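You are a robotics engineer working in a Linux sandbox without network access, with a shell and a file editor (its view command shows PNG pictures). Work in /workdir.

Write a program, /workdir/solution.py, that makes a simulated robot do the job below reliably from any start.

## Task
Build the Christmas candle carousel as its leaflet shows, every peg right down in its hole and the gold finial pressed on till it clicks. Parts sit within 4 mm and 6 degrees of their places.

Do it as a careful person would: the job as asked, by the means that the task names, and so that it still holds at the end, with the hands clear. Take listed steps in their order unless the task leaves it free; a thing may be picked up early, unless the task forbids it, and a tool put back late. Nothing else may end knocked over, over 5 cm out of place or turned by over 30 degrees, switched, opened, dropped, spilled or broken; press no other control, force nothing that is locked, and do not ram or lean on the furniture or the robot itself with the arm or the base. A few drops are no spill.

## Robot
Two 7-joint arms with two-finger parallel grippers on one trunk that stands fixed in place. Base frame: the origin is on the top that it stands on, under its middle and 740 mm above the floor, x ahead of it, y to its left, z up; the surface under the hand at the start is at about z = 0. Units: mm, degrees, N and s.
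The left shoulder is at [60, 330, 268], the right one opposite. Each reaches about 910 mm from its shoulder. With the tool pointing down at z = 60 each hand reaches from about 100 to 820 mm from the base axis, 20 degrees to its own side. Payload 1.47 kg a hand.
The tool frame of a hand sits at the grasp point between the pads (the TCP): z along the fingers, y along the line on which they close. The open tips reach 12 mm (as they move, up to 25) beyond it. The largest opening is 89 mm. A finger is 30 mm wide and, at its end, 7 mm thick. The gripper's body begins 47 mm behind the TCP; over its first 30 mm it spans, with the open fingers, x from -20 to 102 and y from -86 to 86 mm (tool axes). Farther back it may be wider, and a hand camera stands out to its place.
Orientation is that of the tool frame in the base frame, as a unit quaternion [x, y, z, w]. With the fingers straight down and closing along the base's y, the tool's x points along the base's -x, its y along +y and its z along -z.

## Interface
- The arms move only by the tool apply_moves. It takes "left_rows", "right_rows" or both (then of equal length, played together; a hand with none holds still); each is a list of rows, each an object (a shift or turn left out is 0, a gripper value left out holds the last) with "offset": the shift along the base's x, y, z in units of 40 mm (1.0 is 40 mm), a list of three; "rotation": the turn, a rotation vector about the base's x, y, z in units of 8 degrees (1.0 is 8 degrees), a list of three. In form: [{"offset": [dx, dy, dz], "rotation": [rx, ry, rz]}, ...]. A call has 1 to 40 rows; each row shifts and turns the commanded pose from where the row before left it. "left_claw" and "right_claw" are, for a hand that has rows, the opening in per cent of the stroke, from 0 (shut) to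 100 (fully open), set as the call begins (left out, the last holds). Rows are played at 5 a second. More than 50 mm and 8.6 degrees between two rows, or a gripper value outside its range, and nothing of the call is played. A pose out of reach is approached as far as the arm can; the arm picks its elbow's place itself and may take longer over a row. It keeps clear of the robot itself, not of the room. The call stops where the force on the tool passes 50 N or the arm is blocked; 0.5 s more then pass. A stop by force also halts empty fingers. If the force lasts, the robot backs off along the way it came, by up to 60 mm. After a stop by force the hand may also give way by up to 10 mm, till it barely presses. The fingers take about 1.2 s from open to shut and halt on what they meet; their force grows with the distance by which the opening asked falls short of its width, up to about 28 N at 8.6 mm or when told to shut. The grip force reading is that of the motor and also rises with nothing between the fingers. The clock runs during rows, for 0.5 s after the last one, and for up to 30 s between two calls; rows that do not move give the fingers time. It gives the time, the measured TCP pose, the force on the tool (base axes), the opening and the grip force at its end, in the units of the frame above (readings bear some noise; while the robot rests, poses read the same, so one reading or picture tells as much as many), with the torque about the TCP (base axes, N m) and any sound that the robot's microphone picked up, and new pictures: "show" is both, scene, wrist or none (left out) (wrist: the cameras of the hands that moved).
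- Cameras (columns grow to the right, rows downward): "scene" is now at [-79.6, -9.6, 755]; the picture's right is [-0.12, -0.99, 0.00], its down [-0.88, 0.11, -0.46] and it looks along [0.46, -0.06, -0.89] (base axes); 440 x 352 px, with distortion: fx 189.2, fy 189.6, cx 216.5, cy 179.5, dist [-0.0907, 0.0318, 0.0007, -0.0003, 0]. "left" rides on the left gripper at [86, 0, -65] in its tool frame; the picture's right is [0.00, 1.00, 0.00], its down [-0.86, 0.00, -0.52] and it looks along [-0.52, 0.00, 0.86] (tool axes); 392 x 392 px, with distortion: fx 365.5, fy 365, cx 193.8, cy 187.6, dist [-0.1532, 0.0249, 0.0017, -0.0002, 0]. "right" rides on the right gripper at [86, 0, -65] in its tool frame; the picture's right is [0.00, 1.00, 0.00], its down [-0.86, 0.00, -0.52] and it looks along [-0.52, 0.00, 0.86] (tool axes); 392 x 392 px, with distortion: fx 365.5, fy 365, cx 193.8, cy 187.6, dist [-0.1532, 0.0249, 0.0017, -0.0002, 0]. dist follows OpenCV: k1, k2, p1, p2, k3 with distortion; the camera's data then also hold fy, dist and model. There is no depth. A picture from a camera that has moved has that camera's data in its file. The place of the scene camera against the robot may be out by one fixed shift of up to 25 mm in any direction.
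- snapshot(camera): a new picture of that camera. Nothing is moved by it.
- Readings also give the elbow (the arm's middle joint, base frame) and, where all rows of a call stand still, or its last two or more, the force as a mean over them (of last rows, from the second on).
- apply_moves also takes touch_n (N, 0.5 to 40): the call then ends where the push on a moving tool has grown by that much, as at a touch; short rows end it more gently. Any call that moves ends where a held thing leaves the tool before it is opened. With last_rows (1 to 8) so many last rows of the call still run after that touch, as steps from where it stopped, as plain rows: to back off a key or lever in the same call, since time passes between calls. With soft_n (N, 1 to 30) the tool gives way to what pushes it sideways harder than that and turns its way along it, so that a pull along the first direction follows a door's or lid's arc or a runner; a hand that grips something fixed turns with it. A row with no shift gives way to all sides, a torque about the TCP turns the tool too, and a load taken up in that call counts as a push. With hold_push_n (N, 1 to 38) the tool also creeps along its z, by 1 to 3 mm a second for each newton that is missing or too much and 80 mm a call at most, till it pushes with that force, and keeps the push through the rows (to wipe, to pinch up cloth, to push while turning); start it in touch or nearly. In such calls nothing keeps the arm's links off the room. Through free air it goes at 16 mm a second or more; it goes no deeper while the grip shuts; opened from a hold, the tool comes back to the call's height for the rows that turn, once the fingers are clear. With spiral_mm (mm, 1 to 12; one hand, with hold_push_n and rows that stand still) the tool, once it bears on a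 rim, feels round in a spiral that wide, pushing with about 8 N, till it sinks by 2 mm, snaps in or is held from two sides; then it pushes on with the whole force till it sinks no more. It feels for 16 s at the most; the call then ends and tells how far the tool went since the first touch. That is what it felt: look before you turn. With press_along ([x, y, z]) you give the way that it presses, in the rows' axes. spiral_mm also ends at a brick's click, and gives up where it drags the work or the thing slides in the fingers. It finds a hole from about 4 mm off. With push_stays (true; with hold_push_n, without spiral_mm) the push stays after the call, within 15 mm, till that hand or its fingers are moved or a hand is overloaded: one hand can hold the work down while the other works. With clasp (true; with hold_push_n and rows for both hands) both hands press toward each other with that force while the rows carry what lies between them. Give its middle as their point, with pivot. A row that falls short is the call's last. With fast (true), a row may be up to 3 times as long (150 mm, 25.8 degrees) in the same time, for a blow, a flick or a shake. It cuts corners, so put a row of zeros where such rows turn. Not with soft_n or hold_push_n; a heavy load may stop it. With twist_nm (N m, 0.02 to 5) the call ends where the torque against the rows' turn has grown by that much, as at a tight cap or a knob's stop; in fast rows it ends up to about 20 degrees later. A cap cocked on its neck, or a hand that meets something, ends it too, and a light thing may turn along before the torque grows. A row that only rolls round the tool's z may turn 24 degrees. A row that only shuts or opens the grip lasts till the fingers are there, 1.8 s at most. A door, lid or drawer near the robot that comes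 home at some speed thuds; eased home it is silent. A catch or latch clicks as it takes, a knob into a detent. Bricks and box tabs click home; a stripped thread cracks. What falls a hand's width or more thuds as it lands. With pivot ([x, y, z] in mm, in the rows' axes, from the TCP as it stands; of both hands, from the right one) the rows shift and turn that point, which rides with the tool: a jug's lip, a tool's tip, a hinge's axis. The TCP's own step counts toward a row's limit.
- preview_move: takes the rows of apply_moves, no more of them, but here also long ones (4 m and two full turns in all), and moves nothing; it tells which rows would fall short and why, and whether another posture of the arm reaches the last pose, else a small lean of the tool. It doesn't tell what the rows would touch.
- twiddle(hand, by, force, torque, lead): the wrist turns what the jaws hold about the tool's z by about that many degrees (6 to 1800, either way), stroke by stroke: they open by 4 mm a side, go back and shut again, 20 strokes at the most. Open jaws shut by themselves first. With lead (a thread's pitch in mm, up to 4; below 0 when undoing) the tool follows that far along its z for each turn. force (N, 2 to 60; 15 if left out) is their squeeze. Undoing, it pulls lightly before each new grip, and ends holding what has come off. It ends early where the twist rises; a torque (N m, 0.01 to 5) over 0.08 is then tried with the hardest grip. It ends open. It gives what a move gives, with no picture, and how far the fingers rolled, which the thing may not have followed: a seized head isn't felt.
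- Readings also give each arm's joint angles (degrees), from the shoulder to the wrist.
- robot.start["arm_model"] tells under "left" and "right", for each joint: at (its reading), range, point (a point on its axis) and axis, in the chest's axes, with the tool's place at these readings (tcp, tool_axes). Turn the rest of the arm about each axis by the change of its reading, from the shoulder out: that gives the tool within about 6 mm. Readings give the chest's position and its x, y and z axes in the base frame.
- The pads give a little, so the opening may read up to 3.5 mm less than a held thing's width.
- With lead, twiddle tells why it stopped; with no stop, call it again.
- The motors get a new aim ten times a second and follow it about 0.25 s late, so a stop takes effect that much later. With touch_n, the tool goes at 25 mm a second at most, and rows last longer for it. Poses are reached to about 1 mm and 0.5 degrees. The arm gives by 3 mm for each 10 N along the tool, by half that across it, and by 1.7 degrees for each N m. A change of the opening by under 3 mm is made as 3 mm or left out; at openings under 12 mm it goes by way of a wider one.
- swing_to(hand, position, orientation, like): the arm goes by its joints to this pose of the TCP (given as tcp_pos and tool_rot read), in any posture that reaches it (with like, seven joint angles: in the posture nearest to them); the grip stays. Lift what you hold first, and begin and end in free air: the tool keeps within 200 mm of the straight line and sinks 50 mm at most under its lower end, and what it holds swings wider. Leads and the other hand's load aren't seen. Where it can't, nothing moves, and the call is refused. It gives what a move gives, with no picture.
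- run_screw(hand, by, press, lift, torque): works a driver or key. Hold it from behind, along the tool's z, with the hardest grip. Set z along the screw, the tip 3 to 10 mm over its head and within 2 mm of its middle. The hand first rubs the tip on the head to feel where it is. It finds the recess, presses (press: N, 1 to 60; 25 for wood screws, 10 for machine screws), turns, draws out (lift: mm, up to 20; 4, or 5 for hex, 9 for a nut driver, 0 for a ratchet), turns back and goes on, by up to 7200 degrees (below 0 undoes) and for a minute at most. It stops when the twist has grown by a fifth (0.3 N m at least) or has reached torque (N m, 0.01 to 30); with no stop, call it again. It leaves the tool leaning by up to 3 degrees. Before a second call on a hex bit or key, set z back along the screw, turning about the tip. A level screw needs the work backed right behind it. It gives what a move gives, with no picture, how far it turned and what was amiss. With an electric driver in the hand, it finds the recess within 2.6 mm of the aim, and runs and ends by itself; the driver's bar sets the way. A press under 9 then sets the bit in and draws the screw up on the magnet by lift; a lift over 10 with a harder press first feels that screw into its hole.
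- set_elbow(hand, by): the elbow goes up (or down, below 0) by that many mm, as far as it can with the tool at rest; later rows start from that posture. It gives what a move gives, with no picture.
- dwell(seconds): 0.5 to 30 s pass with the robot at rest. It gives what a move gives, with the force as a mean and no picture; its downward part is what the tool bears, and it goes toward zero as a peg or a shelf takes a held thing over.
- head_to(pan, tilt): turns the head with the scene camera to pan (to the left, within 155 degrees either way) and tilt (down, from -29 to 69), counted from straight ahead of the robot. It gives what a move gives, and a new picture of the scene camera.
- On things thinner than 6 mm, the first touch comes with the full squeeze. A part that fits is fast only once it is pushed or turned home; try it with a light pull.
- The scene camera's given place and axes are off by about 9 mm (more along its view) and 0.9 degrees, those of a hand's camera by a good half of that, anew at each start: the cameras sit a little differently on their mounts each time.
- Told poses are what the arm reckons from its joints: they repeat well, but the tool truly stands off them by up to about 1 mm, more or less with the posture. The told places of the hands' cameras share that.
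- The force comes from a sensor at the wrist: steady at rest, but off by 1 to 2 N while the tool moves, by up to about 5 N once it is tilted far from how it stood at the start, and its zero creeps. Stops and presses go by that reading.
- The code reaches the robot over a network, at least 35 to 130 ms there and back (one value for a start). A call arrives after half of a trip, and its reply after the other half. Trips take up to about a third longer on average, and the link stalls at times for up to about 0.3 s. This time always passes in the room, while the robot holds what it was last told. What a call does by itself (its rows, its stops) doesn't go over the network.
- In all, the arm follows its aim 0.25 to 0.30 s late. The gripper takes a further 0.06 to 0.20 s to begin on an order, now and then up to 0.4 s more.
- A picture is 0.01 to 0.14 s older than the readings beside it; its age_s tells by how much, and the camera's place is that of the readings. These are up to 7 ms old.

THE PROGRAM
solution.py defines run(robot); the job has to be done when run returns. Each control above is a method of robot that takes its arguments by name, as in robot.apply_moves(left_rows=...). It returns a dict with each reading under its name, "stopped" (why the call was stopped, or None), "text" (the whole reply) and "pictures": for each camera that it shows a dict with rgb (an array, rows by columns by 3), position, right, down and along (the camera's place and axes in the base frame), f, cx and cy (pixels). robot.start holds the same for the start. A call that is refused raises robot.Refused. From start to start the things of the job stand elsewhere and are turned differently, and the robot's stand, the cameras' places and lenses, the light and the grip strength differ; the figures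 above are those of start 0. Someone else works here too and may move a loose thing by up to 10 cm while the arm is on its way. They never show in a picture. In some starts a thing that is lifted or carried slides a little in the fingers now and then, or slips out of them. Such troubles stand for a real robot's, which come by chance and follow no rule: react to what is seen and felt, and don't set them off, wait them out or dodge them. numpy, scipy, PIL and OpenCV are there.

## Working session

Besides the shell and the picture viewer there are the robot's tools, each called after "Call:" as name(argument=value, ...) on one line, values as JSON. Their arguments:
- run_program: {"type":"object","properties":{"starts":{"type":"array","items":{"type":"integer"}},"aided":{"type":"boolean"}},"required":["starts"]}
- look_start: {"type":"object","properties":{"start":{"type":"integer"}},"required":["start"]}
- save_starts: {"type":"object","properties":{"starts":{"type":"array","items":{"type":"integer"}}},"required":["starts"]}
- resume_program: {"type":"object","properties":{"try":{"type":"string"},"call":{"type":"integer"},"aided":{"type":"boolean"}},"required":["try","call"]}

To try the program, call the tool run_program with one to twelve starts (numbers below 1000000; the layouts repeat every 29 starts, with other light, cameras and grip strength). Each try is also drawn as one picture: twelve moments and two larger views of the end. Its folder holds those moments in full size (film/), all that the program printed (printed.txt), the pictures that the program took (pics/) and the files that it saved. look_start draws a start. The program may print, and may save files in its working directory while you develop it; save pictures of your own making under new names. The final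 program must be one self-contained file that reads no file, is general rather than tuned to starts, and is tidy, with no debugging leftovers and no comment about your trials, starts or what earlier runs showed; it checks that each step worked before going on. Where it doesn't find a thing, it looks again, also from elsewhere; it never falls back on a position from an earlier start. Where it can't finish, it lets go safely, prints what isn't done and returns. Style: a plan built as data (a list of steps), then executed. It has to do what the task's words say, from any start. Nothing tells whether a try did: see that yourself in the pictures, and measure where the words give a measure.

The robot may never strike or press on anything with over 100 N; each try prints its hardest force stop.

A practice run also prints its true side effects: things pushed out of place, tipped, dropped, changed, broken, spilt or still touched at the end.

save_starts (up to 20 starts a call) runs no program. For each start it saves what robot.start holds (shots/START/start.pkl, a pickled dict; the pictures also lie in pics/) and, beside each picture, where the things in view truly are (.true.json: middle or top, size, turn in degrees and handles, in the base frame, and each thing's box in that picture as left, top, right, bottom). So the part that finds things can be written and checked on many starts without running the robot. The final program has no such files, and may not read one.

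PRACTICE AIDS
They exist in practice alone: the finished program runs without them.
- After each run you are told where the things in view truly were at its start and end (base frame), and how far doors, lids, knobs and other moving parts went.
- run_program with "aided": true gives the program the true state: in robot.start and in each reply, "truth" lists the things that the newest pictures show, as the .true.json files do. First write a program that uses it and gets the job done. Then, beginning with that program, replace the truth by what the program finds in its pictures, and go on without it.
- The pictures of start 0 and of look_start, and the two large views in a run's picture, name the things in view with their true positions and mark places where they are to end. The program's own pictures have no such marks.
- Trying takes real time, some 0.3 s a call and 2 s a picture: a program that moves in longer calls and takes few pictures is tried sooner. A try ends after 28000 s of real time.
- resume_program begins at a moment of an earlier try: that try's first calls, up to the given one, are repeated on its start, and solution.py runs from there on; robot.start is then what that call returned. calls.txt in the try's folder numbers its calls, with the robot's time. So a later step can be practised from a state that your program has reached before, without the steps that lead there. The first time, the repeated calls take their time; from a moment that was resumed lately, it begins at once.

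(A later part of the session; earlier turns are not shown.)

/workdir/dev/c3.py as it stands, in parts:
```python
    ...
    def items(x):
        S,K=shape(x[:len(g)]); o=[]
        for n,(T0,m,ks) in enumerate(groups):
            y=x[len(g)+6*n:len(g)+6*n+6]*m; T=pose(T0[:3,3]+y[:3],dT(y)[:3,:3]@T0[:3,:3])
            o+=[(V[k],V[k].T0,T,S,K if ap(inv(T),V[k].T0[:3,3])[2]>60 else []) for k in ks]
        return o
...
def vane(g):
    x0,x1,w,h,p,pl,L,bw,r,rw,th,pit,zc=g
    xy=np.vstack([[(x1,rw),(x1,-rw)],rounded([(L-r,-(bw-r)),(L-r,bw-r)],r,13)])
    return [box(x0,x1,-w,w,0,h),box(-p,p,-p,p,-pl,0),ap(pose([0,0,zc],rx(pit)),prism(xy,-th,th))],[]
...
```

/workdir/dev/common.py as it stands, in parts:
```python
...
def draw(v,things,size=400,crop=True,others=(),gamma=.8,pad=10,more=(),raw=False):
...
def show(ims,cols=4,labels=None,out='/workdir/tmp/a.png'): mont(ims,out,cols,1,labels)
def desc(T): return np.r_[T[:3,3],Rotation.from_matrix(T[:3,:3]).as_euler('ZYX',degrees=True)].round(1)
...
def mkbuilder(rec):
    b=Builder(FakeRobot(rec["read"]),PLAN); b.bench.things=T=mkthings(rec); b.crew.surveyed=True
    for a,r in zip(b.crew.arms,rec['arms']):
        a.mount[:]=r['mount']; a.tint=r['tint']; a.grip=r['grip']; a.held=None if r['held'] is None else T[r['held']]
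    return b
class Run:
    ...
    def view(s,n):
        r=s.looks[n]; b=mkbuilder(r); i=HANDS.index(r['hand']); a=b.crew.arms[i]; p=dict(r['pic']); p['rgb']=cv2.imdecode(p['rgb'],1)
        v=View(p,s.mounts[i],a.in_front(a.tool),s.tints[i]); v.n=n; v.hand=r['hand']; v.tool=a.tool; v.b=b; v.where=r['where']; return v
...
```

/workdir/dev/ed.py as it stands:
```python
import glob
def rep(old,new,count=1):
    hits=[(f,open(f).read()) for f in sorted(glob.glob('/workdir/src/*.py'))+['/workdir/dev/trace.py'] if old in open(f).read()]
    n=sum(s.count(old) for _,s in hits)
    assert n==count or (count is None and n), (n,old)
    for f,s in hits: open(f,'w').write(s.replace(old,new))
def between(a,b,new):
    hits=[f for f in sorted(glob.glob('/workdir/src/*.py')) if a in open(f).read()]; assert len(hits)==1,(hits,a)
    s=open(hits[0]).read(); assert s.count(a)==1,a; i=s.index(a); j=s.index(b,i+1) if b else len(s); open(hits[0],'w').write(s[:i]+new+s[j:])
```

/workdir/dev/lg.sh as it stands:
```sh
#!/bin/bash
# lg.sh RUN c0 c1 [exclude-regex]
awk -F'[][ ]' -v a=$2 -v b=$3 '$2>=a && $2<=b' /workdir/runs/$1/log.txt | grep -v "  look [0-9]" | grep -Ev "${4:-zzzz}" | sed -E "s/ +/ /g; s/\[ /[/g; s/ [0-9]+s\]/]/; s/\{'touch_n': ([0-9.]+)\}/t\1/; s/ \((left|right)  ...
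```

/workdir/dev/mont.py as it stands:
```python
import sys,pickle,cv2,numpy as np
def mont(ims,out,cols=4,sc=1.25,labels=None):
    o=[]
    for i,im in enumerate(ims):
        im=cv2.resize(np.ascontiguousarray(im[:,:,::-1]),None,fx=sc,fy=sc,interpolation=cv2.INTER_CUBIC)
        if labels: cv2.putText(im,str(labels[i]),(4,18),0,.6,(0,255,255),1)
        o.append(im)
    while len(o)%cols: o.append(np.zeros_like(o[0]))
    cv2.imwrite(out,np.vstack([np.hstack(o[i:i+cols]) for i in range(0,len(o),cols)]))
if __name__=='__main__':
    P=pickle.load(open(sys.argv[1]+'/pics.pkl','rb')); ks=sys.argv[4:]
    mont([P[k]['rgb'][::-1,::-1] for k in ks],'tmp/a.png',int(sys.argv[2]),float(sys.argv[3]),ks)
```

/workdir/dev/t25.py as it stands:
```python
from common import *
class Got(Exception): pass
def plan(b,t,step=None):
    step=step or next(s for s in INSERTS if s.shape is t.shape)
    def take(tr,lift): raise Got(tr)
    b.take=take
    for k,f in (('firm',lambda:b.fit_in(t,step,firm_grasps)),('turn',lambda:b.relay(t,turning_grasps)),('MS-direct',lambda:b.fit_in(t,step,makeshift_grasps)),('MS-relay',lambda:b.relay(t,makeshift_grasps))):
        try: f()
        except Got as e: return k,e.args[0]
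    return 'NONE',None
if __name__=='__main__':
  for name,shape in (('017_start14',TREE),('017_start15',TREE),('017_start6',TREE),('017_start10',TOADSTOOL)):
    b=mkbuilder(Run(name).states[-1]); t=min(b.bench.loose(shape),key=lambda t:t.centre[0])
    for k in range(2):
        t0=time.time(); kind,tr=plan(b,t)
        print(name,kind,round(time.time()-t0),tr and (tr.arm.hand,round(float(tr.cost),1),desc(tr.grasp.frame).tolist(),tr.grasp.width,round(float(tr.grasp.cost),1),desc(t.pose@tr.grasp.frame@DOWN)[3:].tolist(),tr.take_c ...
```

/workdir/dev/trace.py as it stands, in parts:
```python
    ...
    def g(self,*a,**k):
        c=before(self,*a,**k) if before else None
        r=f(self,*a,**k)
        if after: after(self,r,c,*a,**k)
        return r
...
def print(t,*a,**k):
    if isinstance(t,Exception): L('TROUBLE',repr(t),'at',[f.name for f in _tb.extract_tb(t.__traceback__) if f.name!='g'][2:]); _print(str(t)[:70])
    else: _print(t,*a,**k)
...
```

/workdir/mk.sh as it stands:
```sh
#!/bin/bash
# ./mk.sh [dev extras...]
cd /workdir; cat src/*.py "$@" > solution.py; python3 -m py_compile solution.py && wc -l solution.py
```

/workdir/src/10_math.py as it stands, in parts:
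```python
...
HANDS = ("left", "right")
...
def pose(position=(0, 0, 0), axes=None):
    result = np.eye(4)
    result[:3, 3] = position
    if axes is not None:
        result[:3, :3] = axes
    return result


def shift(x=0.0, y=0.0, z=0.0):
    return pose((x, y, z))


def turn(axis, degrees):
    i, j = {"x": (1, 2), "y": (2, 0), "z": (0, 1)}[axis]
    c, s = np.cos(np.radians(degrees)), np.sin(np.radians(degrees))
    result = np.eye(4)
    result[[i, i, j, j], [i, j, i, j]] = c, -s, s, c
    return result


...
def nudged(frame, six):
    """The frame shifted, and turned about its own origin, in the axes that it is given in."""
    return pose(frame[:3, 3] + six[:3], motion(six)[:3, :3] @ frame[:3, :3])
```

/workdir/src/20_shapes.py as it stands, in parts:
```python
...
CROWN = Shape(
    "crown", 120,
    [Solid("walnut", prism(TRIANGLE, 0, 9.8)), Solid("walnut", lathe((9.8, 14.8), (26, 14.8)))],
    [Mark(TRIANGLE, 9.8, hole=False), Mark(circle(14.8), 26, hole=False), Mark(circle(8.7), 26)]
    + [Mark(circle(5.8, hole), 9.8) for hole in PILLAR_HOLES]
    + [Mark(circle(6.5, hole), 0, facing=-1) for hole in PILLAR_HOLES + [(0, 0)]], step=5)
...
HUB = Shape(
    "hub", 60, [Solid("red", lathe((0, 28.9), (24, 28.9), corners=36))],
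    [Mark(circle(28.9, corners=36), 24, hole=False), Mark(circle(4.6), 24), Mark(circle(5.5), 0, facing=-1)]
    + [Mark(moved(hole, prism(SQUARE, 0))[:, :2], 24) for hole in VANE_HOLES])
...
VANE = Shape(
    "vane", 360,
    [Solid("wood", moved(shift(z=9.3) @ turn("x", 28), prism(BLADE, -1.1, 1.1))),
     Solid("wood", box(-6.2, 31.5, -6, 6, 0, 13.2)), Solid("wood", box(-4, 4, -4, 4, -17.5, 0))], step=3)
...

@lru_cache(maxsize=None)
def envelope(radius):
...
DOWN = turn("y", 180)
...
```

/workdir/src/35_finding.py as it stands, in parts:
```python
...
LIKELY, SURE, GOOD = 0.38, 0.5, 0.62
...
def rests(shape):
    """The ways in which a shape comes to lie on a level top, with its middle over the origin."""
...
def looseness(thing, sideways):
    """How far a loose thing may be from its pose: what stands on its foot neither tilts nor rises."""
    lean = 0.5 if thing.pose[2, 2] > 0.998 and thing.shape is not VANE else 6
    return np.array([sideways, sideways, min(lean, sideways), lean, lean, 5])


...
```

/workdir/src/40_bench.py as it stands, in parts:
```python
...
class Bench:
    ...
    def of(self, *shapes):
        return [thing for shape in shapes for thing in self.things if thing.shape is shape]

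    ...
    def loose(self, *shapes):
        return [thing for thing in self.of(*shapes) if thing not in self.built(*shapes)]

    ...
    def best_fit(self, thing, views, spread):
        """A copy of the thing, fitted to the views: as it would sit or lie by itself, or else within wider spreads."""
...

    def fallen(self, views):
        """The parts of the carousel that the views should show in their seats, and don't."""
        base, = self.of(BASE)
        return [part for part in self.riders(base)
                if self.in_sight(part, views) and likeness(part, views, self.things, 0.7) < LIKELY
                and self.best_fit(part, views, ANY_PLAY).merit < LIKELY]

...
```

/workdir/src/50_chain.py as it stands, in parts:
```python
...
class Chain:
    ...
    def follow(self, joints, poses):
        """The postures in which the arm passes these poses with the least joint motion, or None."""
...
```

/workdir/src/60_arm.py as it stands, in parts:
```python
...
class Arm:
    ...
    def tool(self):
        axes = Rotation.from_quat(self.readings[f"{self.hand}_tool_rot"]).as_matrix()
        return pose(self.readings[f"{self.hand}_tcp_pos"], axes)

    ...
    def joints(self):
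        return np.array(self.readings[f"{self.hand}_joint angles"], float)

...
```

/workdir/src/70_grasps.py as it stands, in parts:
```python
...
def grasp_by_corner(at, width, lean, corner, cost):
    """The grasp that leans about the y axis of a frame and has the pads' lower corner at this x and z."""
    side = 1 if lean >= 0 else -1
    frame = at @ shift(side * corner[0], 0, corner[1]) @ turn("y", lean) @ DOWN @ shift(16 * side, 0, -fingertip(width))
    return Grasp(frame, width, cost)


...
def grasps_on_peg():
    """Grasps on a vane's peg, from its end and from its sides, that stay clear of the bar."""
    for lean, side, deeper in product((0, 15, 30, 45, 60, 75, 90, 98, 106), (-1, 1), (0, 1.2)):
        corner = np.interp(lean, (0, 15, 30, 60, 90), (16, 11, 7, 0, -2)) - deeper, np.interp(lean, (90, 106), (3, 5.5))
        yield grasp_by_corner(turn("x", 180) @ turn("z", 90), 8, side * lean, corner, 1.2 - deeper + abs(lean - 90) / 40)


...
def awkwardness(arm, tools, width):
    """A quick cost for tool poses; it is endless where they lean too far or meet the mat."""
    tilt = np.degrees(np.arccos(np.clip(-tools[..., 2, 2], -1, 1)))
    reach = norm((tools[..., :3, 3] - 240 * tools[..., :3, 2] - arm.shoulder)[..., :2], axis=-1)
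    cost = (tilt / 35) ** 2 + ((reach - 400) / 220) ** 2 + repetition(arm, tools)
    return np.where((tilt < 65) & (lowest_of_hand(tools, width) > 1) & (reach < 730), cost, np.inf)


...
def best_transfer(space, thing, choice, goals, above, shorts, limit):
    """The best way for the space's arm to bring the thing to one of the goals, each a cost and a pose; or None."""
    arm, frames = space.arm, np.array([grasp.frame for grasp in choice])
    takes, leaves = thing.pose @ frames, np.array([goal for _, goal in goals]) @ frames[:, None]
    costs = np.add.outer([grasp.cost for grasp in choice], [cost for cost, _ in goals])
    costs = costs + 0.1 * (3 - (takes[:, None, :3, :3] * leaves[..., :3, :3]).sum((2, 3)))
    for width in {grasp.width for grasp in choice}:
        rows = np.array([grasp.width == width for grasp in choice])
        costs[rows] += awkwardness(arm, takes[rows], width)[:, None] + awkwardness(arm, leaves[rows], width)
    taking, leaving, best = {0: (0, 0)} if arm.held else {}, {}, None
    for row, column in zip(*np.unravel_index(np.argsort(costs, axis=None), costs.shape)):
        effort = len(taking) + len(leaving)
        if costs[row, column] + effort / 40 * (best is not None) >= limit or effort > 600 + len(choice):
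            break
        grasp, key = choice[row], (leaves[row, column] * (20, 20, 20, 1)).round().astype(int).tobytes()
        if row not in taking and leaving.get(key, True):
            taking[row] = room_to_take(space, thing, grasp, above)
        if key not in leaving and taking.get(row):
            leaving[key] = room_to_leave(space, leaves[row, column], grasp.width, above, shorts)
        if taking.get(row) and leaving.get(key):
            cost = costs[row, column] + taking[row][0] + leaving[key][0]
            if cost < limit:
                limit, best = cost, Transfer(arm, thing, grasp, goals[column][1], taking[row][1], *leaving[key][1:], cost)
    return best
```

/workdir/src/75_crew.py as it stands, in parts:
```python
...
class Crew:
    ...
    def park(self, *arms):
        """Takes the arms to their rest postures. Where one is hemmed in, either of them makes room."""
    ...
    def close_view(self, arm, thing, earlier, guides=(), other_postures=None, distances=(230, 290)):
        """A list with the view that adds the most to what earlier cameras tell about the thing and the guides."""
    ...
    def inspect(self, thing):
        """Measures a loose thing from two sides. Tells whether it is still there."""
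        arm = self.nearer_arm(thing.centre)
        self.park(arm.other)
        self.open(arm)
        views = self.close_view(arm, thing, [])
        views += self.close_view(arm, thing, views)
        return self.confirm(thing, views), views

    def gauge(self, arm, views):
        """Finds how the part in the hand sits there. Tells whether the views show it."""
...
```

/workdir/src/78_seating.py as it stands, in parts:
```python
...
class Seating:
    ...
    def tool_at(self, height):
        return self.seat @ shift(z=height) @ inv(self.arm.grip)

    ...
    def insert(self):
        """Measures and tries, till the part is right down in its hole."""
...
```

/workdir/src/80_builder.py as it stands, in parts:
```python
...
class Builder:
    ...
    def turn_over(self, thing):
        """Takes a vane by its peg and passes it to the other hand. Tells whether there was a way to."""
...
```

```bash
cd /workdir/dev && cat >> common.py <<'E'
class KinRobot(FakeRobot):
    """kinematics only"""
    def __init__(s,b): s.b=b; s.n=0
    def _set(s,a,q):
        T=a.chain.tool_at(q); s.n+=1
        return {a.hand+'_joint angles':list(q),a.hand+'_tcp_pos':T[:3,3],a.hand+'_tool_rot':Rotation.from_matrix(T[:3,:3]).as_quat(),'stopped':None}
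    def swing_to(s,hand,like,**k): return s._set(s.b.crew.arms[HANDS.index(hand)],np.array(like))
    def apply_moves(s,**k):
        a=s.b.crew.arms[0 if 'left_rows' in k else 1]; T=a.chain.tool_at(a.joints); P=[]
        for r in k[a.hand+'_rows']: T=nudged(T,np.r_[np.array(r['offset'])*40,np.array(r['rotation'])*8]); P.append(T)
        path=a.chain.follow(a.joints,P); out=s._set(a,a.joints if path is None else path[-1])
        if a.hand+'_claw' in k: out[a.hand+'_gripper_width']=max(10,k[a.hand+'_claw']*.89)
        return out
def kin(b):
    r=KinRobot(b)
    for a in b.crew.arms: a.robot=r; a.look=lambda:None; a.readings.update(r._set(a,a.joints))
    b.crew.gauge=lambda *a:True; b.last_look=lambda *a:None
    return r
E
cat > t30.py <<'E'
from common import *
from t25 import plan
for name,call in (('020_start7',698),('020_start7',724),('020_start14',732),('020_start14',760),('020_start14',836),('020_start6',1023),('020_start6',1074),('020_start18',706),('020_start8',729)):
    R=Run(name); b=mkbuilder([r for r in R.looks.values() if r['call']<=call][-1]); r=kin(b)
    t=[t for t in b.bench.loose(VANE) if t.pose[2,2]<.5][0]; print(name,call,desc(t.pose)); t0=time.time()
    def so(arm,thing,grasp,f=b.shut_on):
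        f(arm,thing,grasp); print('  ',arm.hand,desc(grasp.frame),round(grasp.cost,1),'tool',desc(arm.tool@DOWN),arm.joints.round(),r.n,round(time.time()-t0,1))
        if arm.other.held: print('     giver',desc(arm.other.tool@DOWN),arm.other.joints.round())
    b.shut_on=so
    try:
        ok=b.turn_over(t); print('  ',ok)
        if ok: b.crew.park([a for a in b.crew.arms if not a.held][0]); print('   parked',r.n,plan(b,t)[0],round(time.time()-t0,1))
    except Trouble as e: print('  TROUBLE',e)
E
python3 t30.py
```

```text
020_start7 698 [326.1 306.9   5.6 -18.3  -6.2 -81.1]
   False
020_start7 724 [ 338.9 -497.8   14.3  -29.8   -6.   -81.9]
   right [  0.  -21.5 -19.   90.   90.    0. ] 0.0 tool [ 326.3 -515.7   32.7   61.1   -8.    -6. ] [-49.  -3.  13. 161.  30.  19.  56.] 8 0.6
   left [ 15.    0.   26.4 180.    0.  180. ] 0.0 tool [355.   20.2 346.9   0.   -0.  -50. ] [  84.  -45.  -44.  144.   11.   36. -147.] 19 1.2
     giver [340.  -28.4 334.2  90.  -40.    0. ] [  1. -34.  24. 137.  55.  68.  93.]
   True
   parked 22 firm 1.4
020_start14 732 [ 518.9  389.5   16.2 -109.2    3.7  150.5]
   left [ -0.    4.3 -32.4 -90.   30.    0. ] 1.5 tool [529.8 383.6  46.4 160.8   0.5  -3.7] [  8.  17. -13. 130.   1.  31. -25.] 14 1.0
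   right [ 15.    0.   26.4 180.    0.  180. ] 0.0 tool [355.   94.  334.6   0.   -0.   80. ] [ 73. -16. -31. 140. 104.  45. 139.] 24 1.7
     giver [340.  152.6 328.6 -90.  -70.    0. ] [-18. -34.   6. 152.  69.  93.  59.]
   True
   parked 27 NONE 2.6
020_start14 760 [280.5 135.7  14.3 149.6  -0.3 150. ]
   right [ -0.    4.3 -32.4  90.  -30.    0. ] 1.5 tool [ 274.3  124.9   44.5 -120.4    0.    -0.3] [ 71.  22.  -6. 121.   4.  37.   2.] 11 1.1
   left [ 15.    0.   26.4 180.    0.  180. ] 0.0 tool [325.  146.  334.6 180.   -0.   80. ] [  5. -36. -16. 157.  70.  86. -32.] 21 1.6
     giver [340.   87.4 328.6 -90.   70.    0. ] [   8.  -21.   30.  141.   99.   55. -115.]
   True
   parked 25 NONE 2.4
020_start14 836 [ 346.5 -480.4   15.  -179.5   -0.1  149.7]
   right [ -0.    4.3 -32.4  90.  -30.    0. ] 1.5 tool [ 346.7 -493.    45.2  -89.5    0.3   -0.1] [ -25.   -4.   -5.  157.   -0.   27. -120.] 8 0.5
   left [ 15.    0.   26.4 180.    0.  180. ] 0.0 tool [325.  146.  334.6 180.   -0.   80. ] [  5. -36. -16. 157.  70.  86. -32.] 19 1.5
     giver [340.   87.4 328.6 -90.   70.    0. ] [   8.  -21.   30.  141.   99.   55. -115.]
   True
   parked 23 NONE 2.3
020_start6 1023 [363.5 412.9  10.3 -67.2  -8.3 -79.4]
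   left [  0.  -24.9 -14.1  90.  -74.  180. ] 0.4 tool [ 345.3  408.7   32.  -157.9   -5.3    8.3] [-29.  -4.  11. 160.  19.  31. -13.] 8 0.5
   True
   parked 10 turn 13.3
020_start6 1074 [217.3 117.8   6.5  59.1  -6.7 -83.5]
   right [  0.  -24.7 -16.7  90.  -82.  180. ] 1.4 tool [232.5 105.6  29.  -31.1  -1.5   6.7] [ 68.  17.   1. 135.  -8.  22. -73.] 11 1.4
   left [ 17.    0.   29.6 180.  -15.  180. ] 0.8 tool [357.  137.  354.3  -8.7  12.2 -35.9] [  85.  -48.  -53.  126.   -0.   76. -145.] 20 1.8
     giver [340.   90.2 330.5 -90.   47.    0. ] [ 56. -17.  -7. 133.  49.  37. -75.]
   True
   parked 23 firm 2.0
020_start18 706 [345.4 543.8   8.2 -37.4  -6.2 -79.4]
   left [  0.  -24.9 -14.1  90.  -74.  180. ] 0.4 tool [ 332.3  530.6   30.  -128.    -5.4    6.3] [-40.   2.   1. 152.  15.  30.   0.] 8 0.4
   True
   parked 10 turn 14.8
020_start8 729 [520.  487.   17.1 -98.6   3.6 150.3]
   left [ -0.    4.3 -32.4 -90.   30.    0. ] 1.5 tool [531.9 483.3  47.3 171.4   0.3  -3.6] [  4.  22. -21. 124.   8.  34. -31.] 13 1.1
   right [ 15.    0.   26.4 180.    0.  180. ] 0.0 tool [355.   94.  334.6   0.   -0.   80. ] [ 74. -17. -32. 140. 104.  45. 139.] 23 1.7
     giver [340.  152.6 328.6 -90.  -70.    0. ] [-18. -34.   6. 152.  69.  93.  59.]
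   True
   parked 26 NONE 2.6/workdir/src/80_builder.py:239: UserWarning: Gimbal lock detected. Setting third angle to zero since it is not possible to uniquely determine all angles.
  self.shut_on(arm, thing, grasp)
```

```bash
cd /workdir && cat > tmp/p9.py <<'E'
import sys; sys.path.insert(0,'/workdir/dev')
from ed import *
between('    for lean, side, deeper in product(','@lru_cache','''    for lean, side, shallower in product((0, 15, 30, 45, 60, 75, 90, 94, 98), (-1, 1), (0, 1, 2)):
        corner = np.interp(lean, (0, 15, 30, 60, 90), (15, 10, 6, -1, -3.2)) + shallower, np.interp(lean, (90, 98), (3, 4.5))
        yield grasp_by_corner(turn("x", 180) @ turn("z", 90), 8, side * lean, corner, shallower + abs(lean - 90) / 25)


''')
rep('''        costs[rows] += awkwardness(arm, takes[rows], width)[:, None] + awkwardness(arm, leaves[rows], width)
''','''        costs[rows] += awkwardness(arm, leaves[rows], width)
        if not arm.held:
            costs[rows] += awkwardness(arm, takes[rows], width)[:, None]
''')
E
python3 tmp/p9.py; cd dev; sed -i 's/print(name,call,desc(t.pose)); t0/t.pose=at_rest(t,[0]); print(name,call,desc(t.pose)); t0/' t30.py; python3 t30.py 2>/dev/null; python3 -c "
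from common import *
for r in rests(VANE): print(desc(r))"; ./lg.sh 020_start15 640 675 "swing|glide" | head -50
```

```text
020_start7 698 [326.2 306.9   6.7 -18.3  -7.3 -82.6]
   False
020_start7 724 [ 339.  -497.8    6.7  -29.8   -7.3  -82.6]
   right [  0.  -24.5 -16.9 -90.   82.  180. ] 1.3 tool [ 326.7 -513.7   28.6   60.2    0.5   -7.3] [-56.  -4.  23. 165.   7.  11.  80.] 8 0.8
   left [ 17.    0.   29.6 180.  -15.  180. ] 0.8 tool [357.   17.  354.3  -8.7  12.2 -35.9] [  95.  -30.  -54.  122.   13.   66. -146.] 19 1.4
     giver [340.  -29.7 330.2  90.  -47.    0. ] [  4. -35.  19. 142.  62.  66.  87.]
   True
   parked 22 firm 1.6
020_start14 732 [ 518.8  389.4   16.8 -109.2    4.3  152. ]
   left [ -0.    4.5 -32.4 -90.   30.    0. ] 2.4 tool [528.7 383.6  47.4 160.7   2.   -4.3] [  8.  16. -13. 132.   1.  29. -25.] 14 0.9
   right [ 15.    0.   26.4 180.    0.  180. ] 0.0 tool [355.   94.  334.6   0.   -0.   80. ] [ 73. -16. -31. 140. 104.  45. 139.] 24 1.6
     giver [340.  152.6 328.8 -90.  -70.    0. ] [-18. -34.   6. 152.  69.  94.  59.]
   True
   parked 27 firm 1.8
020_start14 760 [280.3 135.9  16.8 149.6   4.3 152. ]
   right [ -0.    4.5 -32.4  90.  -30.    0. ] 2.4 tool [ 272.6  127.4   47.4 -120.6   -2.     4.3] [ 73.  24.  -7. 118.  -2.  41.   9.] 11 1.5
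   left [ 15.    0.   26.4 180.    0.  180. ] 0.0 tool [ 325.1  146.   334.6 -180.    -0.    80. ] [  5. -36. -16. 157.  70.  86. -32.] 21 1.9
     giver [340.1  87.4 328.8 -90.   70.    0. ] [   9.  -21.   30.  141.   99.   55. -115.]
   True
   parked 25 firm 2.1
020_start14 836 [ 346.3 -480.3   16.8 -179.5    4.3  152. ]
   right [ -0.    0.9 -31.   90.  -15.    0. ] 3.0 tool [ 344.3 -494.    44.5  -88.5   13.     4.4] [ -38.   -1.    3.  154.   24.   34. -147.] 9 0.9
   left [ 15.    0.   26.4 180.    0.  180. ] 0.0 tool [ 325.   146.   334.6 -180.    -0.    80. ] [  5. -36. -16. 157.  70.  86. -32.] 20 1.9
     giver [340.1  89.4 325.5 -90.   85.    0. ] [  33.  -14.    5.  145.  113.   59. -135.]
   True
   parked 24 firm 2.1
020_start6 1023 [363.5 413.1   6.7 -67.2  -7.3 -82.6]
   left [  0.  -24.5 -16.9  90.  -82.  180. ] 1.3 tool [ 344.   407.9   28.6 -157.2   -0.6    7.3] [-27.  -6.  11. 164.  22.  23. -14.] 8 0.8
   right [ 17.    0.   29.6 180.  -15.  180. ] 0.8 tool [323.  103.  354.3 171.3  12.2 -35.9] [-10. -38.  54. 128.  58.  50.  23.] 16 1.2
     giver [340.  149.7 330.2  90.   47.   -0. ] [ 11. -40.  -6. 146.  45.  74. -97.]
   True
   parked 19 firm 1.4
020_start6 1074 [217.3 117.9   6.7  59.1  -7.3 -82.6]
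   right [  0.  -24.5 -16.9 -90.   82.  180. ] 1.3 tool [233.  105.2  28.6 149.1   0.6  -7.3] [ 69.  17.  -0. 136.  -5.  20. 104.] 10 1.9
   left [ 17.    0.   29.6 180.  -15.  180. ] 0.8 tool [357.  137.  354.3  -8.7  12.2 -35.9] [  85.  -48.  -53.  126.   -0.   76. -145.] 20 2.4
     giver [340.   90.3 330.2  90.  -47.   -0. ] [ 56. -17.  -8. 133.  49.  37. 105.]
   True
   parked 24 firm 2.6
020_start18 706 [345.4 543.7   6.7 -37.4  -7.3 -82.6]
   left [  0.  -24.5 -16.9  90.  -82.  180. ] 1.3 tool [ 331.1  529.6   28.6 -127.5   -0.6    7.3] [-50.   0.  12. 157.  19.  22.  -3.] 8 0.7
   right [ 17.    0.   29.6 180.  -15.  180. ] 0.8 tool [ 323.  -137.   354.3  171.3   12.2  -35.9] [ -6. -58.  15. 148.  48.  72.   1.] 19 1.1
     giver [340.  -90.3 330.2  90.   47.   -0. ] [ 37. -17.  10. 132.  56.  41. -79.]
   True
   parked 22 firm 1.3
020_start8 729 [520.  487.   16.8 -98.6   4.3 152. ]
   left [ -0.    4.5 -32.4 -90.   30.    0. ] 2.4 tool [530.7 483.   47.4 171.3   2.   -4.3] [  3.  20. -20. 126.   8.  31. -31.] 13 1.0
   right [ 15.    0.   26.4 180.    0.  180. ] 0.0 tool [355.   94.  334.6   0.   -0.   80. ] [ 74. -17. -32. 140. 104.  45. 139.] 23 1.6
     giver [340.  152.6 328.8 -90.  -70.    0. ] [-18. -34.   6. 152.  69.  94.  59.]
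   True
   parked 26 firm 1.8
[-45.9  -1.1  17.8   0.3  14.3 -28. ]
[-46.5  -1.7   6.7  -0.2  -7.3 -82.6]
[-46.6   0.8  16.8   0.1   4.3 152. ]
[-46.9   0.   17.5   0.    0.    0. ]
[640] . push_in/settle r [354.2 -140.8 260. ] F [-0.2 -0.6 -0.8] w 12.0 
[640] at [0.7 0.4 19.9 -0. -0.1 0.1] {}
[641] at [0.1 0.3 10.6 0.2 0.4 0.1] t2.5
[642] at [-0.2 0. 0.2 -0.1 -0. -0.4] touch t3
[643] . release/let_go/set_opening r [353.5 -141.2 240.2] F [0. -0.4 -0.7] w 22.0 {'right_claw': 24.719101123595507} 
[645] . release/look/look r [354. -142.3 305.3] F [0.2 -0.4 -1.3] w 22.0 {'show': 'wrist'} 
[646] . release/look/look l [460.9 -69. 364.6] F [-1.4 2.1 -0.2] w 88.8 {'show': 'wrist'} 
[646] refit hub [134, 135] 0.7 d [-0. 0.2 0.3 -0.3 -0.5 -0.2] -> [352.1 -176.4 190.7 150.7 -0.4 2.6]
[646] refit vane [134, 135] 0.93 d [0. 0. 0.2 0.2 -0.8 0. ] -> [352.5 -154.5 214.8 90.8 3.8 0.8]
[646] SEATED vane [-0.0, -0.0, 0.2, -0.8, -0.2, -0.0] 0.93 yaw 2.9 parent yaw 2.8
[646] === advance setting 6 x vane on the hub real 2220 cpu 294
[651] . make_sure_of/inspect/close_view/view_from/look l [260.4 400.2 144.4] F [-0.3 0.2 -0.1] w 88.8 {'show': 'wrist'} 
[654] . make_sure_of/inspect/close_view/view_from/look l [260.2 278.3 144.6] F [0.4 -1.2 -0.4] w 88.8 {'show': 'wrist'} 
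[654] refit vane [136, 137] 0.59 d [0.4 1.8 -5.9 4.2 1.9 1.9] -> [322.8 340. 28.7 -179.1 9.8 151.4]
[654] choose vane [322.8 340. 28.7 -179.1 9.8 151.4] firm-direct 0.0 s -> None
[654] choose vane [322.8 340. 28.7 -179.1 9.8 151.4] turn-relay 3.1 s -> ('left', 'cost', 19.7, 'grasp', [-0.0, 0.0, -26.7, -90.0,
[655] . relay/take/shut_on/open/set_opening l [260.2 278.3 144.5] F [0.3 -1.2 -0.4] w 26.0 {'left_claw': 29.213483146067414} 
[657] . relay/take/shut_on/last_look/look l [309.8 295.7 107.5] F [0.7 -2. -0.9] w 26.0 {'show': 'wrist'} 
[657] refit vane [138] 0.68 d [-0.5 -0.1 3.1 -0.1 -2.9 -0.3] -> [322.3 339.9 31.9 -179.4 12.7 151.5]
[657] refit vane [138, 136, 137] 0.65 d [-0.4 -2.6 0.4 1.2 -0.4 -1.8] -> [321.8 337.3 32.2 178.6 13.1 150.3]
[661] . relay/take/shut_on/set_opening l [315.8 323.9 54.8] F [0.9 -2.3 -1. ] w 0.0 {'left_claw': 0.0} 
[662] . relay/take/shut_on/set_opening l [315.8 323.9 54.7] F [0.8 -2.2 -0.9] w 26.0 {'left_claw': 29.213483146067414} 
[663] TROUBLE Trouble("the fingers didn't shut on the vane") at ['advance', 'add_part', 'relay', 'take', 'shut_on']
[663] === advance setting 6 x vane on the hub real 2262 cpu 300
[664] . make_sure_of/inspect/open/set_opening l [302.6 292.4 110.2] F [1. -2.3 -0.9] w 88.8 {'left_claw': 100.0} 
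[666] . make_sure_of/inspect/close_view/view_from/look l [432.2 145.1 164.1] F [-0.2 0.2 0. ] w 88.8 {'show': 'wrist'} 
[668] . make_sure_of/inspect/close_view/view_from/look l [446.8 212. 148.3] F [-0.6 0.7 0. ] w 88.8 {'show': 'wrist'} 
[668] refit vane rack [139, 140] 0.86 d [-0.4 -0.3 0.1 -0.1 -0. -0.1] -> [385.3 105. 0. 0.8 0. -0.1]
[668] refit vane [139, 140] 0.88 d [-0.7 -0.5 -0.6 0.6 -0.7 -0.2] -> [475.8 145.1 18.2 173.4 -8.1 -0.3]
[668] choose vane [475.8 145.1 18.2 173.4 -8.1 -0.3] firm-direct 0.8 s -> ('left', 'cost', 2.8, 'grasp', [15.0, 0.0, 26.4, 0.0, 0.
[669] . take/shut_on/open/set_opening l [446.8 212. 148.2] F [-0.5 0.7 0. ] w 29.5 {'left_claw': 33.70786516853933} 
[674] . take/shut_on/last_look/look l [473.7 144.4 110.2] F [-0.3 0.1 0.1] w 29.5 {'show': 'wrist'} 
[674] refit vane rack [141] 0.98 d [-0.3 0. -0.1 0.1 -0. -0. ] -> [385. 105. -0. 0.7 -0. 0. ]
[674] refit vane [141] 0.94 d [0.1 -0. 0.4 -0.9 -0.1 0. ] -> [475.9 145.1 18.5 173.4 -7.9 0.6]
[674] refit vane rack [141, 139, 140] 0.87 d [0.2 -0. -0.1 -0.1 0. -0. ] -> [385.2 105. -0.1 0.7 0. -0.1]
[674] refit vane [141, 139, 140] 0.89 d [-0. 0.1 -0. 0.7 -0. -0.1] -> [475.9 145.2 18.5 173.4 -8. -0.1]
```

```bash
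cd /workdir/dev && grep -h "found vane" ../runs/020_start15/log.txt ../runs/020_start0/log.txt | sed -E "s/ +/ /g"; ./lg.sh 020_start0 695 740 "  \. " | grep -E "vane|TROUBLE" | head -14; cat > t31.py <<'E'
from common import *
ims=[]
for name,ns in (('020_start15',(136,137)),('020_start0',None)):
    R=Run(name); ns=ns or [n for n,r in R.looks.items() if 690<r['call']<=700][-2:]
    V=[R.view(n) for n in ns]; b=V[-1].b; t=[t for t in b.bench.loose(VANE) if t.pose[2,2]<-.5][0]
    for label,P in [('as is',t.pose),('twin',t.pose@shift(z=8)@turn('x',180)@shift(z=-8))]:
        t2=t.pose; t.pose=P; t.merit=0.5; g=b.bench.best_fit(t,V,looseness(t,3)); t.pose=t2
        print(name,label,desc(P),desc(g.pose),round(g.merit,2)); ims+=[draw(v,[g],300) for v in V]
show(ims,4)
E
python3 t31.py
```

```text
[41 79s] found vane rack 0.89 [385.4 106.2 -0.2 0.7 -0.6 0.1]
[41 79s] found vane 0.89 [363.2 24.8 25.6 0.2 -1.3 1.3]
[41 79s] found vane 0.88 [362.3 78.6 25.7 0.3 -1.4 1. ]
[41 79s] found vane 0.87 [360.6 240.8 26. 0.1 -1.3 0.8]
[41 79s] found vane 0.93 [238.7 210.8 18.3 163.2 13.8 -27.1]
[41 79s] found vane 0.92 [322.4 338.1 34.6 179.9 11.6 155.7]
[41 79s] found vane 0.87 [476.4 145.6 18.8 173.5 -8.8 0.3]
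[42 84s] found vane rack 0.82 [394.9 158.3 0.5 -0. -0.7 -0.4]
[42 84s] found vane 0.87 [371.6 239.3 25.9 -0.2 -1.5 -0.1]
[42 84s] found vane 0.84 [371.5 23.6 27.4 0.1 -1.6 0.7]
[42 84s] found vane 0.84 [372. 185.4 26.1 -0.2 -1.2 0.2]
[42 84s] found vane 0.83 [371.2 77.7 27.1 -0.2 -1.5 0.6]
[42 84s] found vane 0.87 [ 326.2 415.8 17.2 -106.8 13.1 -28. ]
[42 84s] found vane 0.79 [155.9 183.5 27.8 164.8 9.6 156.3]
[199 438s] found vane 0.91 [ 295.2 -480.1 17.2 -60.6 13.9 -28.9]
[733 1529s] found vane 0.92 [245.5 199.2 18.3 165.1 13.8 -27.5]
[700] refit vane [147, 148] 0.58 d [-1.8 -0.4 0.5 2.7 -2.2 -0.9] -> [154.1 183.2 28.3 163.3 11. 153.1]
[700] choose vane [154.1 183.2 28.3 163.3 11. 153.1] firm-direct 0.0 s -> None
[700] choose vane [154.1 183.2 28.3 163.3 11. 153.1] turn-relay 2.5 s -> ('right', 'cost', 21.1, 'grasp', [-0.0, 0.0, -26.7, -90.0
[706] refit vane [149] 0.56 d [-0.7 -1.1 0.1 1.8 -1.2 0.2] -> [153.4 182. 28.4 163.1 11.6 150.9]
[706] refit vane [149, 147, 148] 0.56 d [-0. 0.1 0.2 -0.5 0.1 0. ] -> [153.4 182.1 28.6 163.2 11.7 151.4]
[712] TROUBLE Trouble("the fingers didn't shut on the vane") at ['advance', 'add_part', 'relay', 'take', 'shut_on']
[712] === advance setting 6 x vane on the hub real 2355 cpu 269
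[725] refit vane [150, 151] False d [0. 0. 0. -0. -0. 0.] -> [153.4 182.1 28.6 163.2 11.7 151.4]
[725] forget vane [153.4 182.1 28.6 163.2 11.7 151.4]
[733] found vane 0.92 [245.5 199.2 18.3 165.1 13.8 -27.5]
[733] TROUBLE Trouble("the vane wasn't where it had been") at ['advance', 'add_part', 'make_sure_of']
[733] === advance setting 6 x vane on the hub real 2411 cpu 276
020_start15 as is [322.4 338.1  34.6 179.9  11.6 155.7] [321.  335.7  33.2 178.2  13.  150.4] 0.59
020_start15 twin [325.3 344.7  20.4 179.9  11.6 -24.3] [324.8 346.1  17.9 179.3  13.5 -29.3] 0.86
020_start0 as is [155.9 183.5  27.8 164.8   9.6 156.3] [154.1 183.2  28.3 163.3  11.  153.1] 0.54
020_start0 twin [159.9 189.1  13.4 164.8   9.6 -23.7] [158.4 187.8  17.3 162.7  13.6 -26.8] 0.84
```

View /workdir/tmp/a.png

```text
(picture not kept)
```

```bash
cd /workdir && cat > tmp/p10.py <<'E'
import sys; sys.path.insert(0,'/workdir/dev')
from ed import *
rep('''        views += self.close_view(arm, thing, views)
''','''        views += self.close_view(arm, thing, views)
        if thing.shape is VANE and not thing.home:
            self.bench.find_top_side(thing, views)
''')
rep('''    def fallen(self, views):''','''    def find_top_side(self, vane, views):
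        """From afar, a vane looks alike either way up. Takes it to lie the way that these close views bear out."""
        guesses = []
        for _ in range(2):
            guesses.append(self.best_fit(vane, views, looseness(vane, 3)))
            vane.pose = vane.pose @ shift(z=16) @ turn("x", 180)
        if guesses[1].merit > max(guesses[0].merit, SURE):
            vane.pose = guesses[1].pose

    def fallen(self, views):''')
E
python3 tmp/p10.py; ./mk.sh dev/trace.py; cd dev; ./lg.sh 020_start14 691 699; echo; ./lg.sh 020_start8 546 550; echo; grep -n "fingers didn" ../runs/020_start18/log.txt | cut -c1-30
```

```text
2742 solution.py
[691] . approach/look/look l [292.6 -93.7 294.3] F [0.4 -0.1 0.3] w 11.9 {'show': 'wrist'} 
[691] refit hub [147] 0.78 d [-0. -0.5 -0.7 -0.6 -0.2 0.1] -> [320.9 -112.5 189.7 31.3 2.1 -0.1]
[691] measure vane [147] True 0.85 dgrip [-0.5 0.3 -1.7 0.2 -1.3 -1.1]
[692] . go/travel/glide l [292.6 -93.1 291.6] F [0.4 0.1 0.2] w 11.9 
[693] . glide l [292.4 -93.4 267.3] F [0.4 0. 0.5] w 11.9 t4 
[693] at [1.4 0.4 28.7 0. -0.2 0.2] t4
[694] . post_onlooker/look l [292.4 -93.4 267.6] F [0.5 0.1 0.5] w 11.9 {'show': 'wrist'} 
[695] . post_onlooker/close_view/view_from/travel/swing r [239.6 -290.8 480.1] F [0.5 0.2 -1. ] w 88.4 
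[696] . post_onlooker/close_view/view_from/travel/swing r [121. -241.7 505.6] F [0.3 -0.3 -1.1] w 88.4 
[697] . post_onlooker/close_view/view_from/travel/glide r [156.1 -189.8 400. ] F [0.6 -0.3 -0.8] w 88.4 
[697] SOUND {'right hand out of reach, approached as far as the arm can': "row 4 (row 4: the arm would meet the robot's body; shor
[698] . post_onlooker/close_view/view_from/travel/glide r [156. -189.9 400.5] F [0.6 -0.3 -0.7] w 88.4 
[698] SOUND {'right hand out of reach, approached as far as the arm can': "row 1 (row 1: the arm would meet the robot's body; shor
[698] TROUBLE Trouble('the right arm fell short by 97 mm and 0 degrees') at ['advance', 'add_part', 'fit_in', 'insert', 'post_onlo
[699] . recover/withdraw/glide l [292.6 -93. 297.7] F [0.5 0.1 0.5] w 11.9 t8 

[546] . post_onlooker/close_view/view_from/travel/swing r [312. -328. 522.] F [0. -1.1 0.6] w 88.7 
[547] . post_onlooker/close_view/view_from/travel/swing r [308.7 -161.4 614.9] F [0.1 -0.9 0.8] w 88.7 
[548] . post_onlooker/close_view/view_from/travel/glide r [308.6 -160.9 315.4] F [-0.2 -0.7 0.7] w 88.7 
[549] . post_onlooker/close_view/view_from/look r [308.7 -160.8 315.5] F [-0.1 -1.1 0.6] w 88.7 {'show': 'wrist'} 
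[549] refit hub [116, 117] False d [0. 0. 0. -0. 0. 0.] -> [325.4 -83.3 189.1 27.1 1.2 -1. ]
[549] measure vane [116, 117] False 0.87 dgrip [0.5 -0.5 -0.3 0.9 0.4 0.2]
[549] TROUBLE Trouble("the carousel isn't as it was") at ['advance', 'add_part', 'fit_in', 'insert']
[550] . recover/audit/look_at_carousel/park/travel/glide l [357.8 -64.8 357.6] F [-0.4 0.1 -0.5] w 12.1 

653:[370 754s] TROUBLE Trouble
```

```bash
cd /workdir/dev; ./lg.sh 020_start18 360 384 "swing" | cut -c1-125; cat > t32.py <<'E'
from common import *
R=Run('020_start8'); ims=[]
for n in (115,116,117,118):
    v=R.view(n); b=v.b; ims.append(draw(v,b.bench.of(HUB)+b.crew.held,380,False)); print(n,v.where,R.looks[n]['pic'].get('age_s'))
R=Run('020_start18')
for n in [n for n,r in R.looks.items() if 360<r['call']<384][:4]:
    v=R.view(n); b=v.b; ims.append(draw(v,b.bench.of(CROWN),380,False)); print(n,v.where)
show(ims,4)
E
python3 t32.py
```

```text
[360] . take/shut_on/open/set_opening r [349.7 93.7 142.9] F [0.3 0.3 -0.9] w 47.6 {'right_claw': 53.93258426966292} 
[361] . take/shut_on/go/travel/glide r [349. 92.8 233.6] F [0.8 -0.1 -0.6] w 47.6 
[363] . take/shut_on/go/travel/glide r [289.6 -425.2 103.3] F [1.1 0. -0.7] w 47.6 
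[364] . take/shut_on/last_look/look r [289.4 -425.2 103.4] F [0.8 -0.1 -0.7] w 47.6 {'show': 'wrist'} 
[364] refit crown [81] 0.82 d [-0.9 -1.2 -0.3 0.2 -0.9 0.2] -> [270.4 -419.9 -0.5 96.7 -0.1 -0.2]
[365] . take/shut_on/glide r [285.3 -426.9 93. ] F [0.7 0.1 -0.7] w 47.6 
[366] . take/shut_on/glide r [274.8 -422.3 51.7] F [0.7 0. -0.8] w 47.6 t4 
[367] . take/shut_on/glide r [272.5 -421.2 40. ] F [0.6 -0.2 -0.8] w 47.6 t3 
[368] . take/shut_on/set_opening r [272.4 -421.2 40. ] F [0.7 0. -0.8] w 0.0 {'right_claw': 0.0} 
[369] . take/shut_on/set_opening r [272.4 -421.2 40. ] F [0.7 -0.1 -0.7] w 48.0 {'right_claw': 53.93258426966292} 
[370] . take/shut_on/glide r [287.4 -427.1 103.2] F [0.9 0.1 -1.2] w 48.0 
[370] TROUBLE Trouble("the fingers didn't shut on the crown") at ['advance', 'add_part', 'fit_in', 'take', 'shut_on']
[370] === advance setting 1 x crown on the base real 1313 cpu 155
[371] . make_sure_of/inspect/open/set_opening r [287.7 -427.1 103.3] F [1. 0. -1.2] w 88.4 {'right_claw': 100.0} 
[373] . make_sure_of/inspect/close_view/view_from/look r [256.8 -418.8 148.6] F [-0.2 0.8 -0.4] w 88.4 {'show': 'wrist'} 
[375] . make_sure_of/inspect/close_view/view_from/look r [207. -466.7 133.6] F [-0.1 1.1 -0.3] w 88.4 {'show': 'wrist'} 
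[375] refit crown [82, 83] False d [0. 0. 0. 0. -0. -0.] -> [270.4 -419.9 -0.5 96.7 -0.1 -0.2]
[375] forget crown [270.4 -419.9 -0.5 96.7 -0.1 -0.2]
[376] . make_sure_of/relocate/look_round/overview/view_from/travel/glide r [287.6 -432.9 430.5] F [1.6 -0.5 -1.5] w 88.4 
[377] . make_sure_of/relocate/look_round/overview/view_from/look r [287.5 -432.9 430.2] F [1.5 -0.1 -1.5] w 88.4 {'show': 'wr
[380] . make_sure_of/relocate/look_round/view_from/look r [285.3 -302. 296.2] F [0. 0.4 -0.4] w 88.4 {'show': 'wrist'} 
[383] . make_sure_of/relocate/look_round/view_from/look r [178.4 -523.5 296.5] F [0.2 0.7 -0.2] w 88.4 {'show': 'wrist'} 
[383] found crown 0.81 [199.9 -420.9 -0.4 97.5 -0. 0.3]
[383] TROUBLE Trouble("the crown wasn't where it had been") at ['advance', 'add_part', 'make_sure_of']
[383] === advance setting 1 x crown on the base real 1347 cpu 159
[383] choose crown [199.9 -420.9 -0.4 97.5 -0. 0.3] firm-direct 4.9 s -> ('right', 'cost', 4.4, 'grasp', [-1.4, -5.3, 42.0, 7
[384] . take/shut_on/open/set_opening r [178.4 -523.5 296.5] F [0. 0.4 -0.3] w 48.4 {'right_claw': 53.93258426966292} 
115 approach/look 0.022
116 insert/post_onlooker 0.032
117 insert/post_onlooker/close_view/view_from 0.019
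118 recover/audit/look_at_carousel/view_from 0.048
81 take/shut_on/last_look
82 make_sure_of/inspect/close_view/view_from
83 make_sure_of/inspect/close_view/view_from
84 make_sure_of/relocate/look_round/overview/view_from
```

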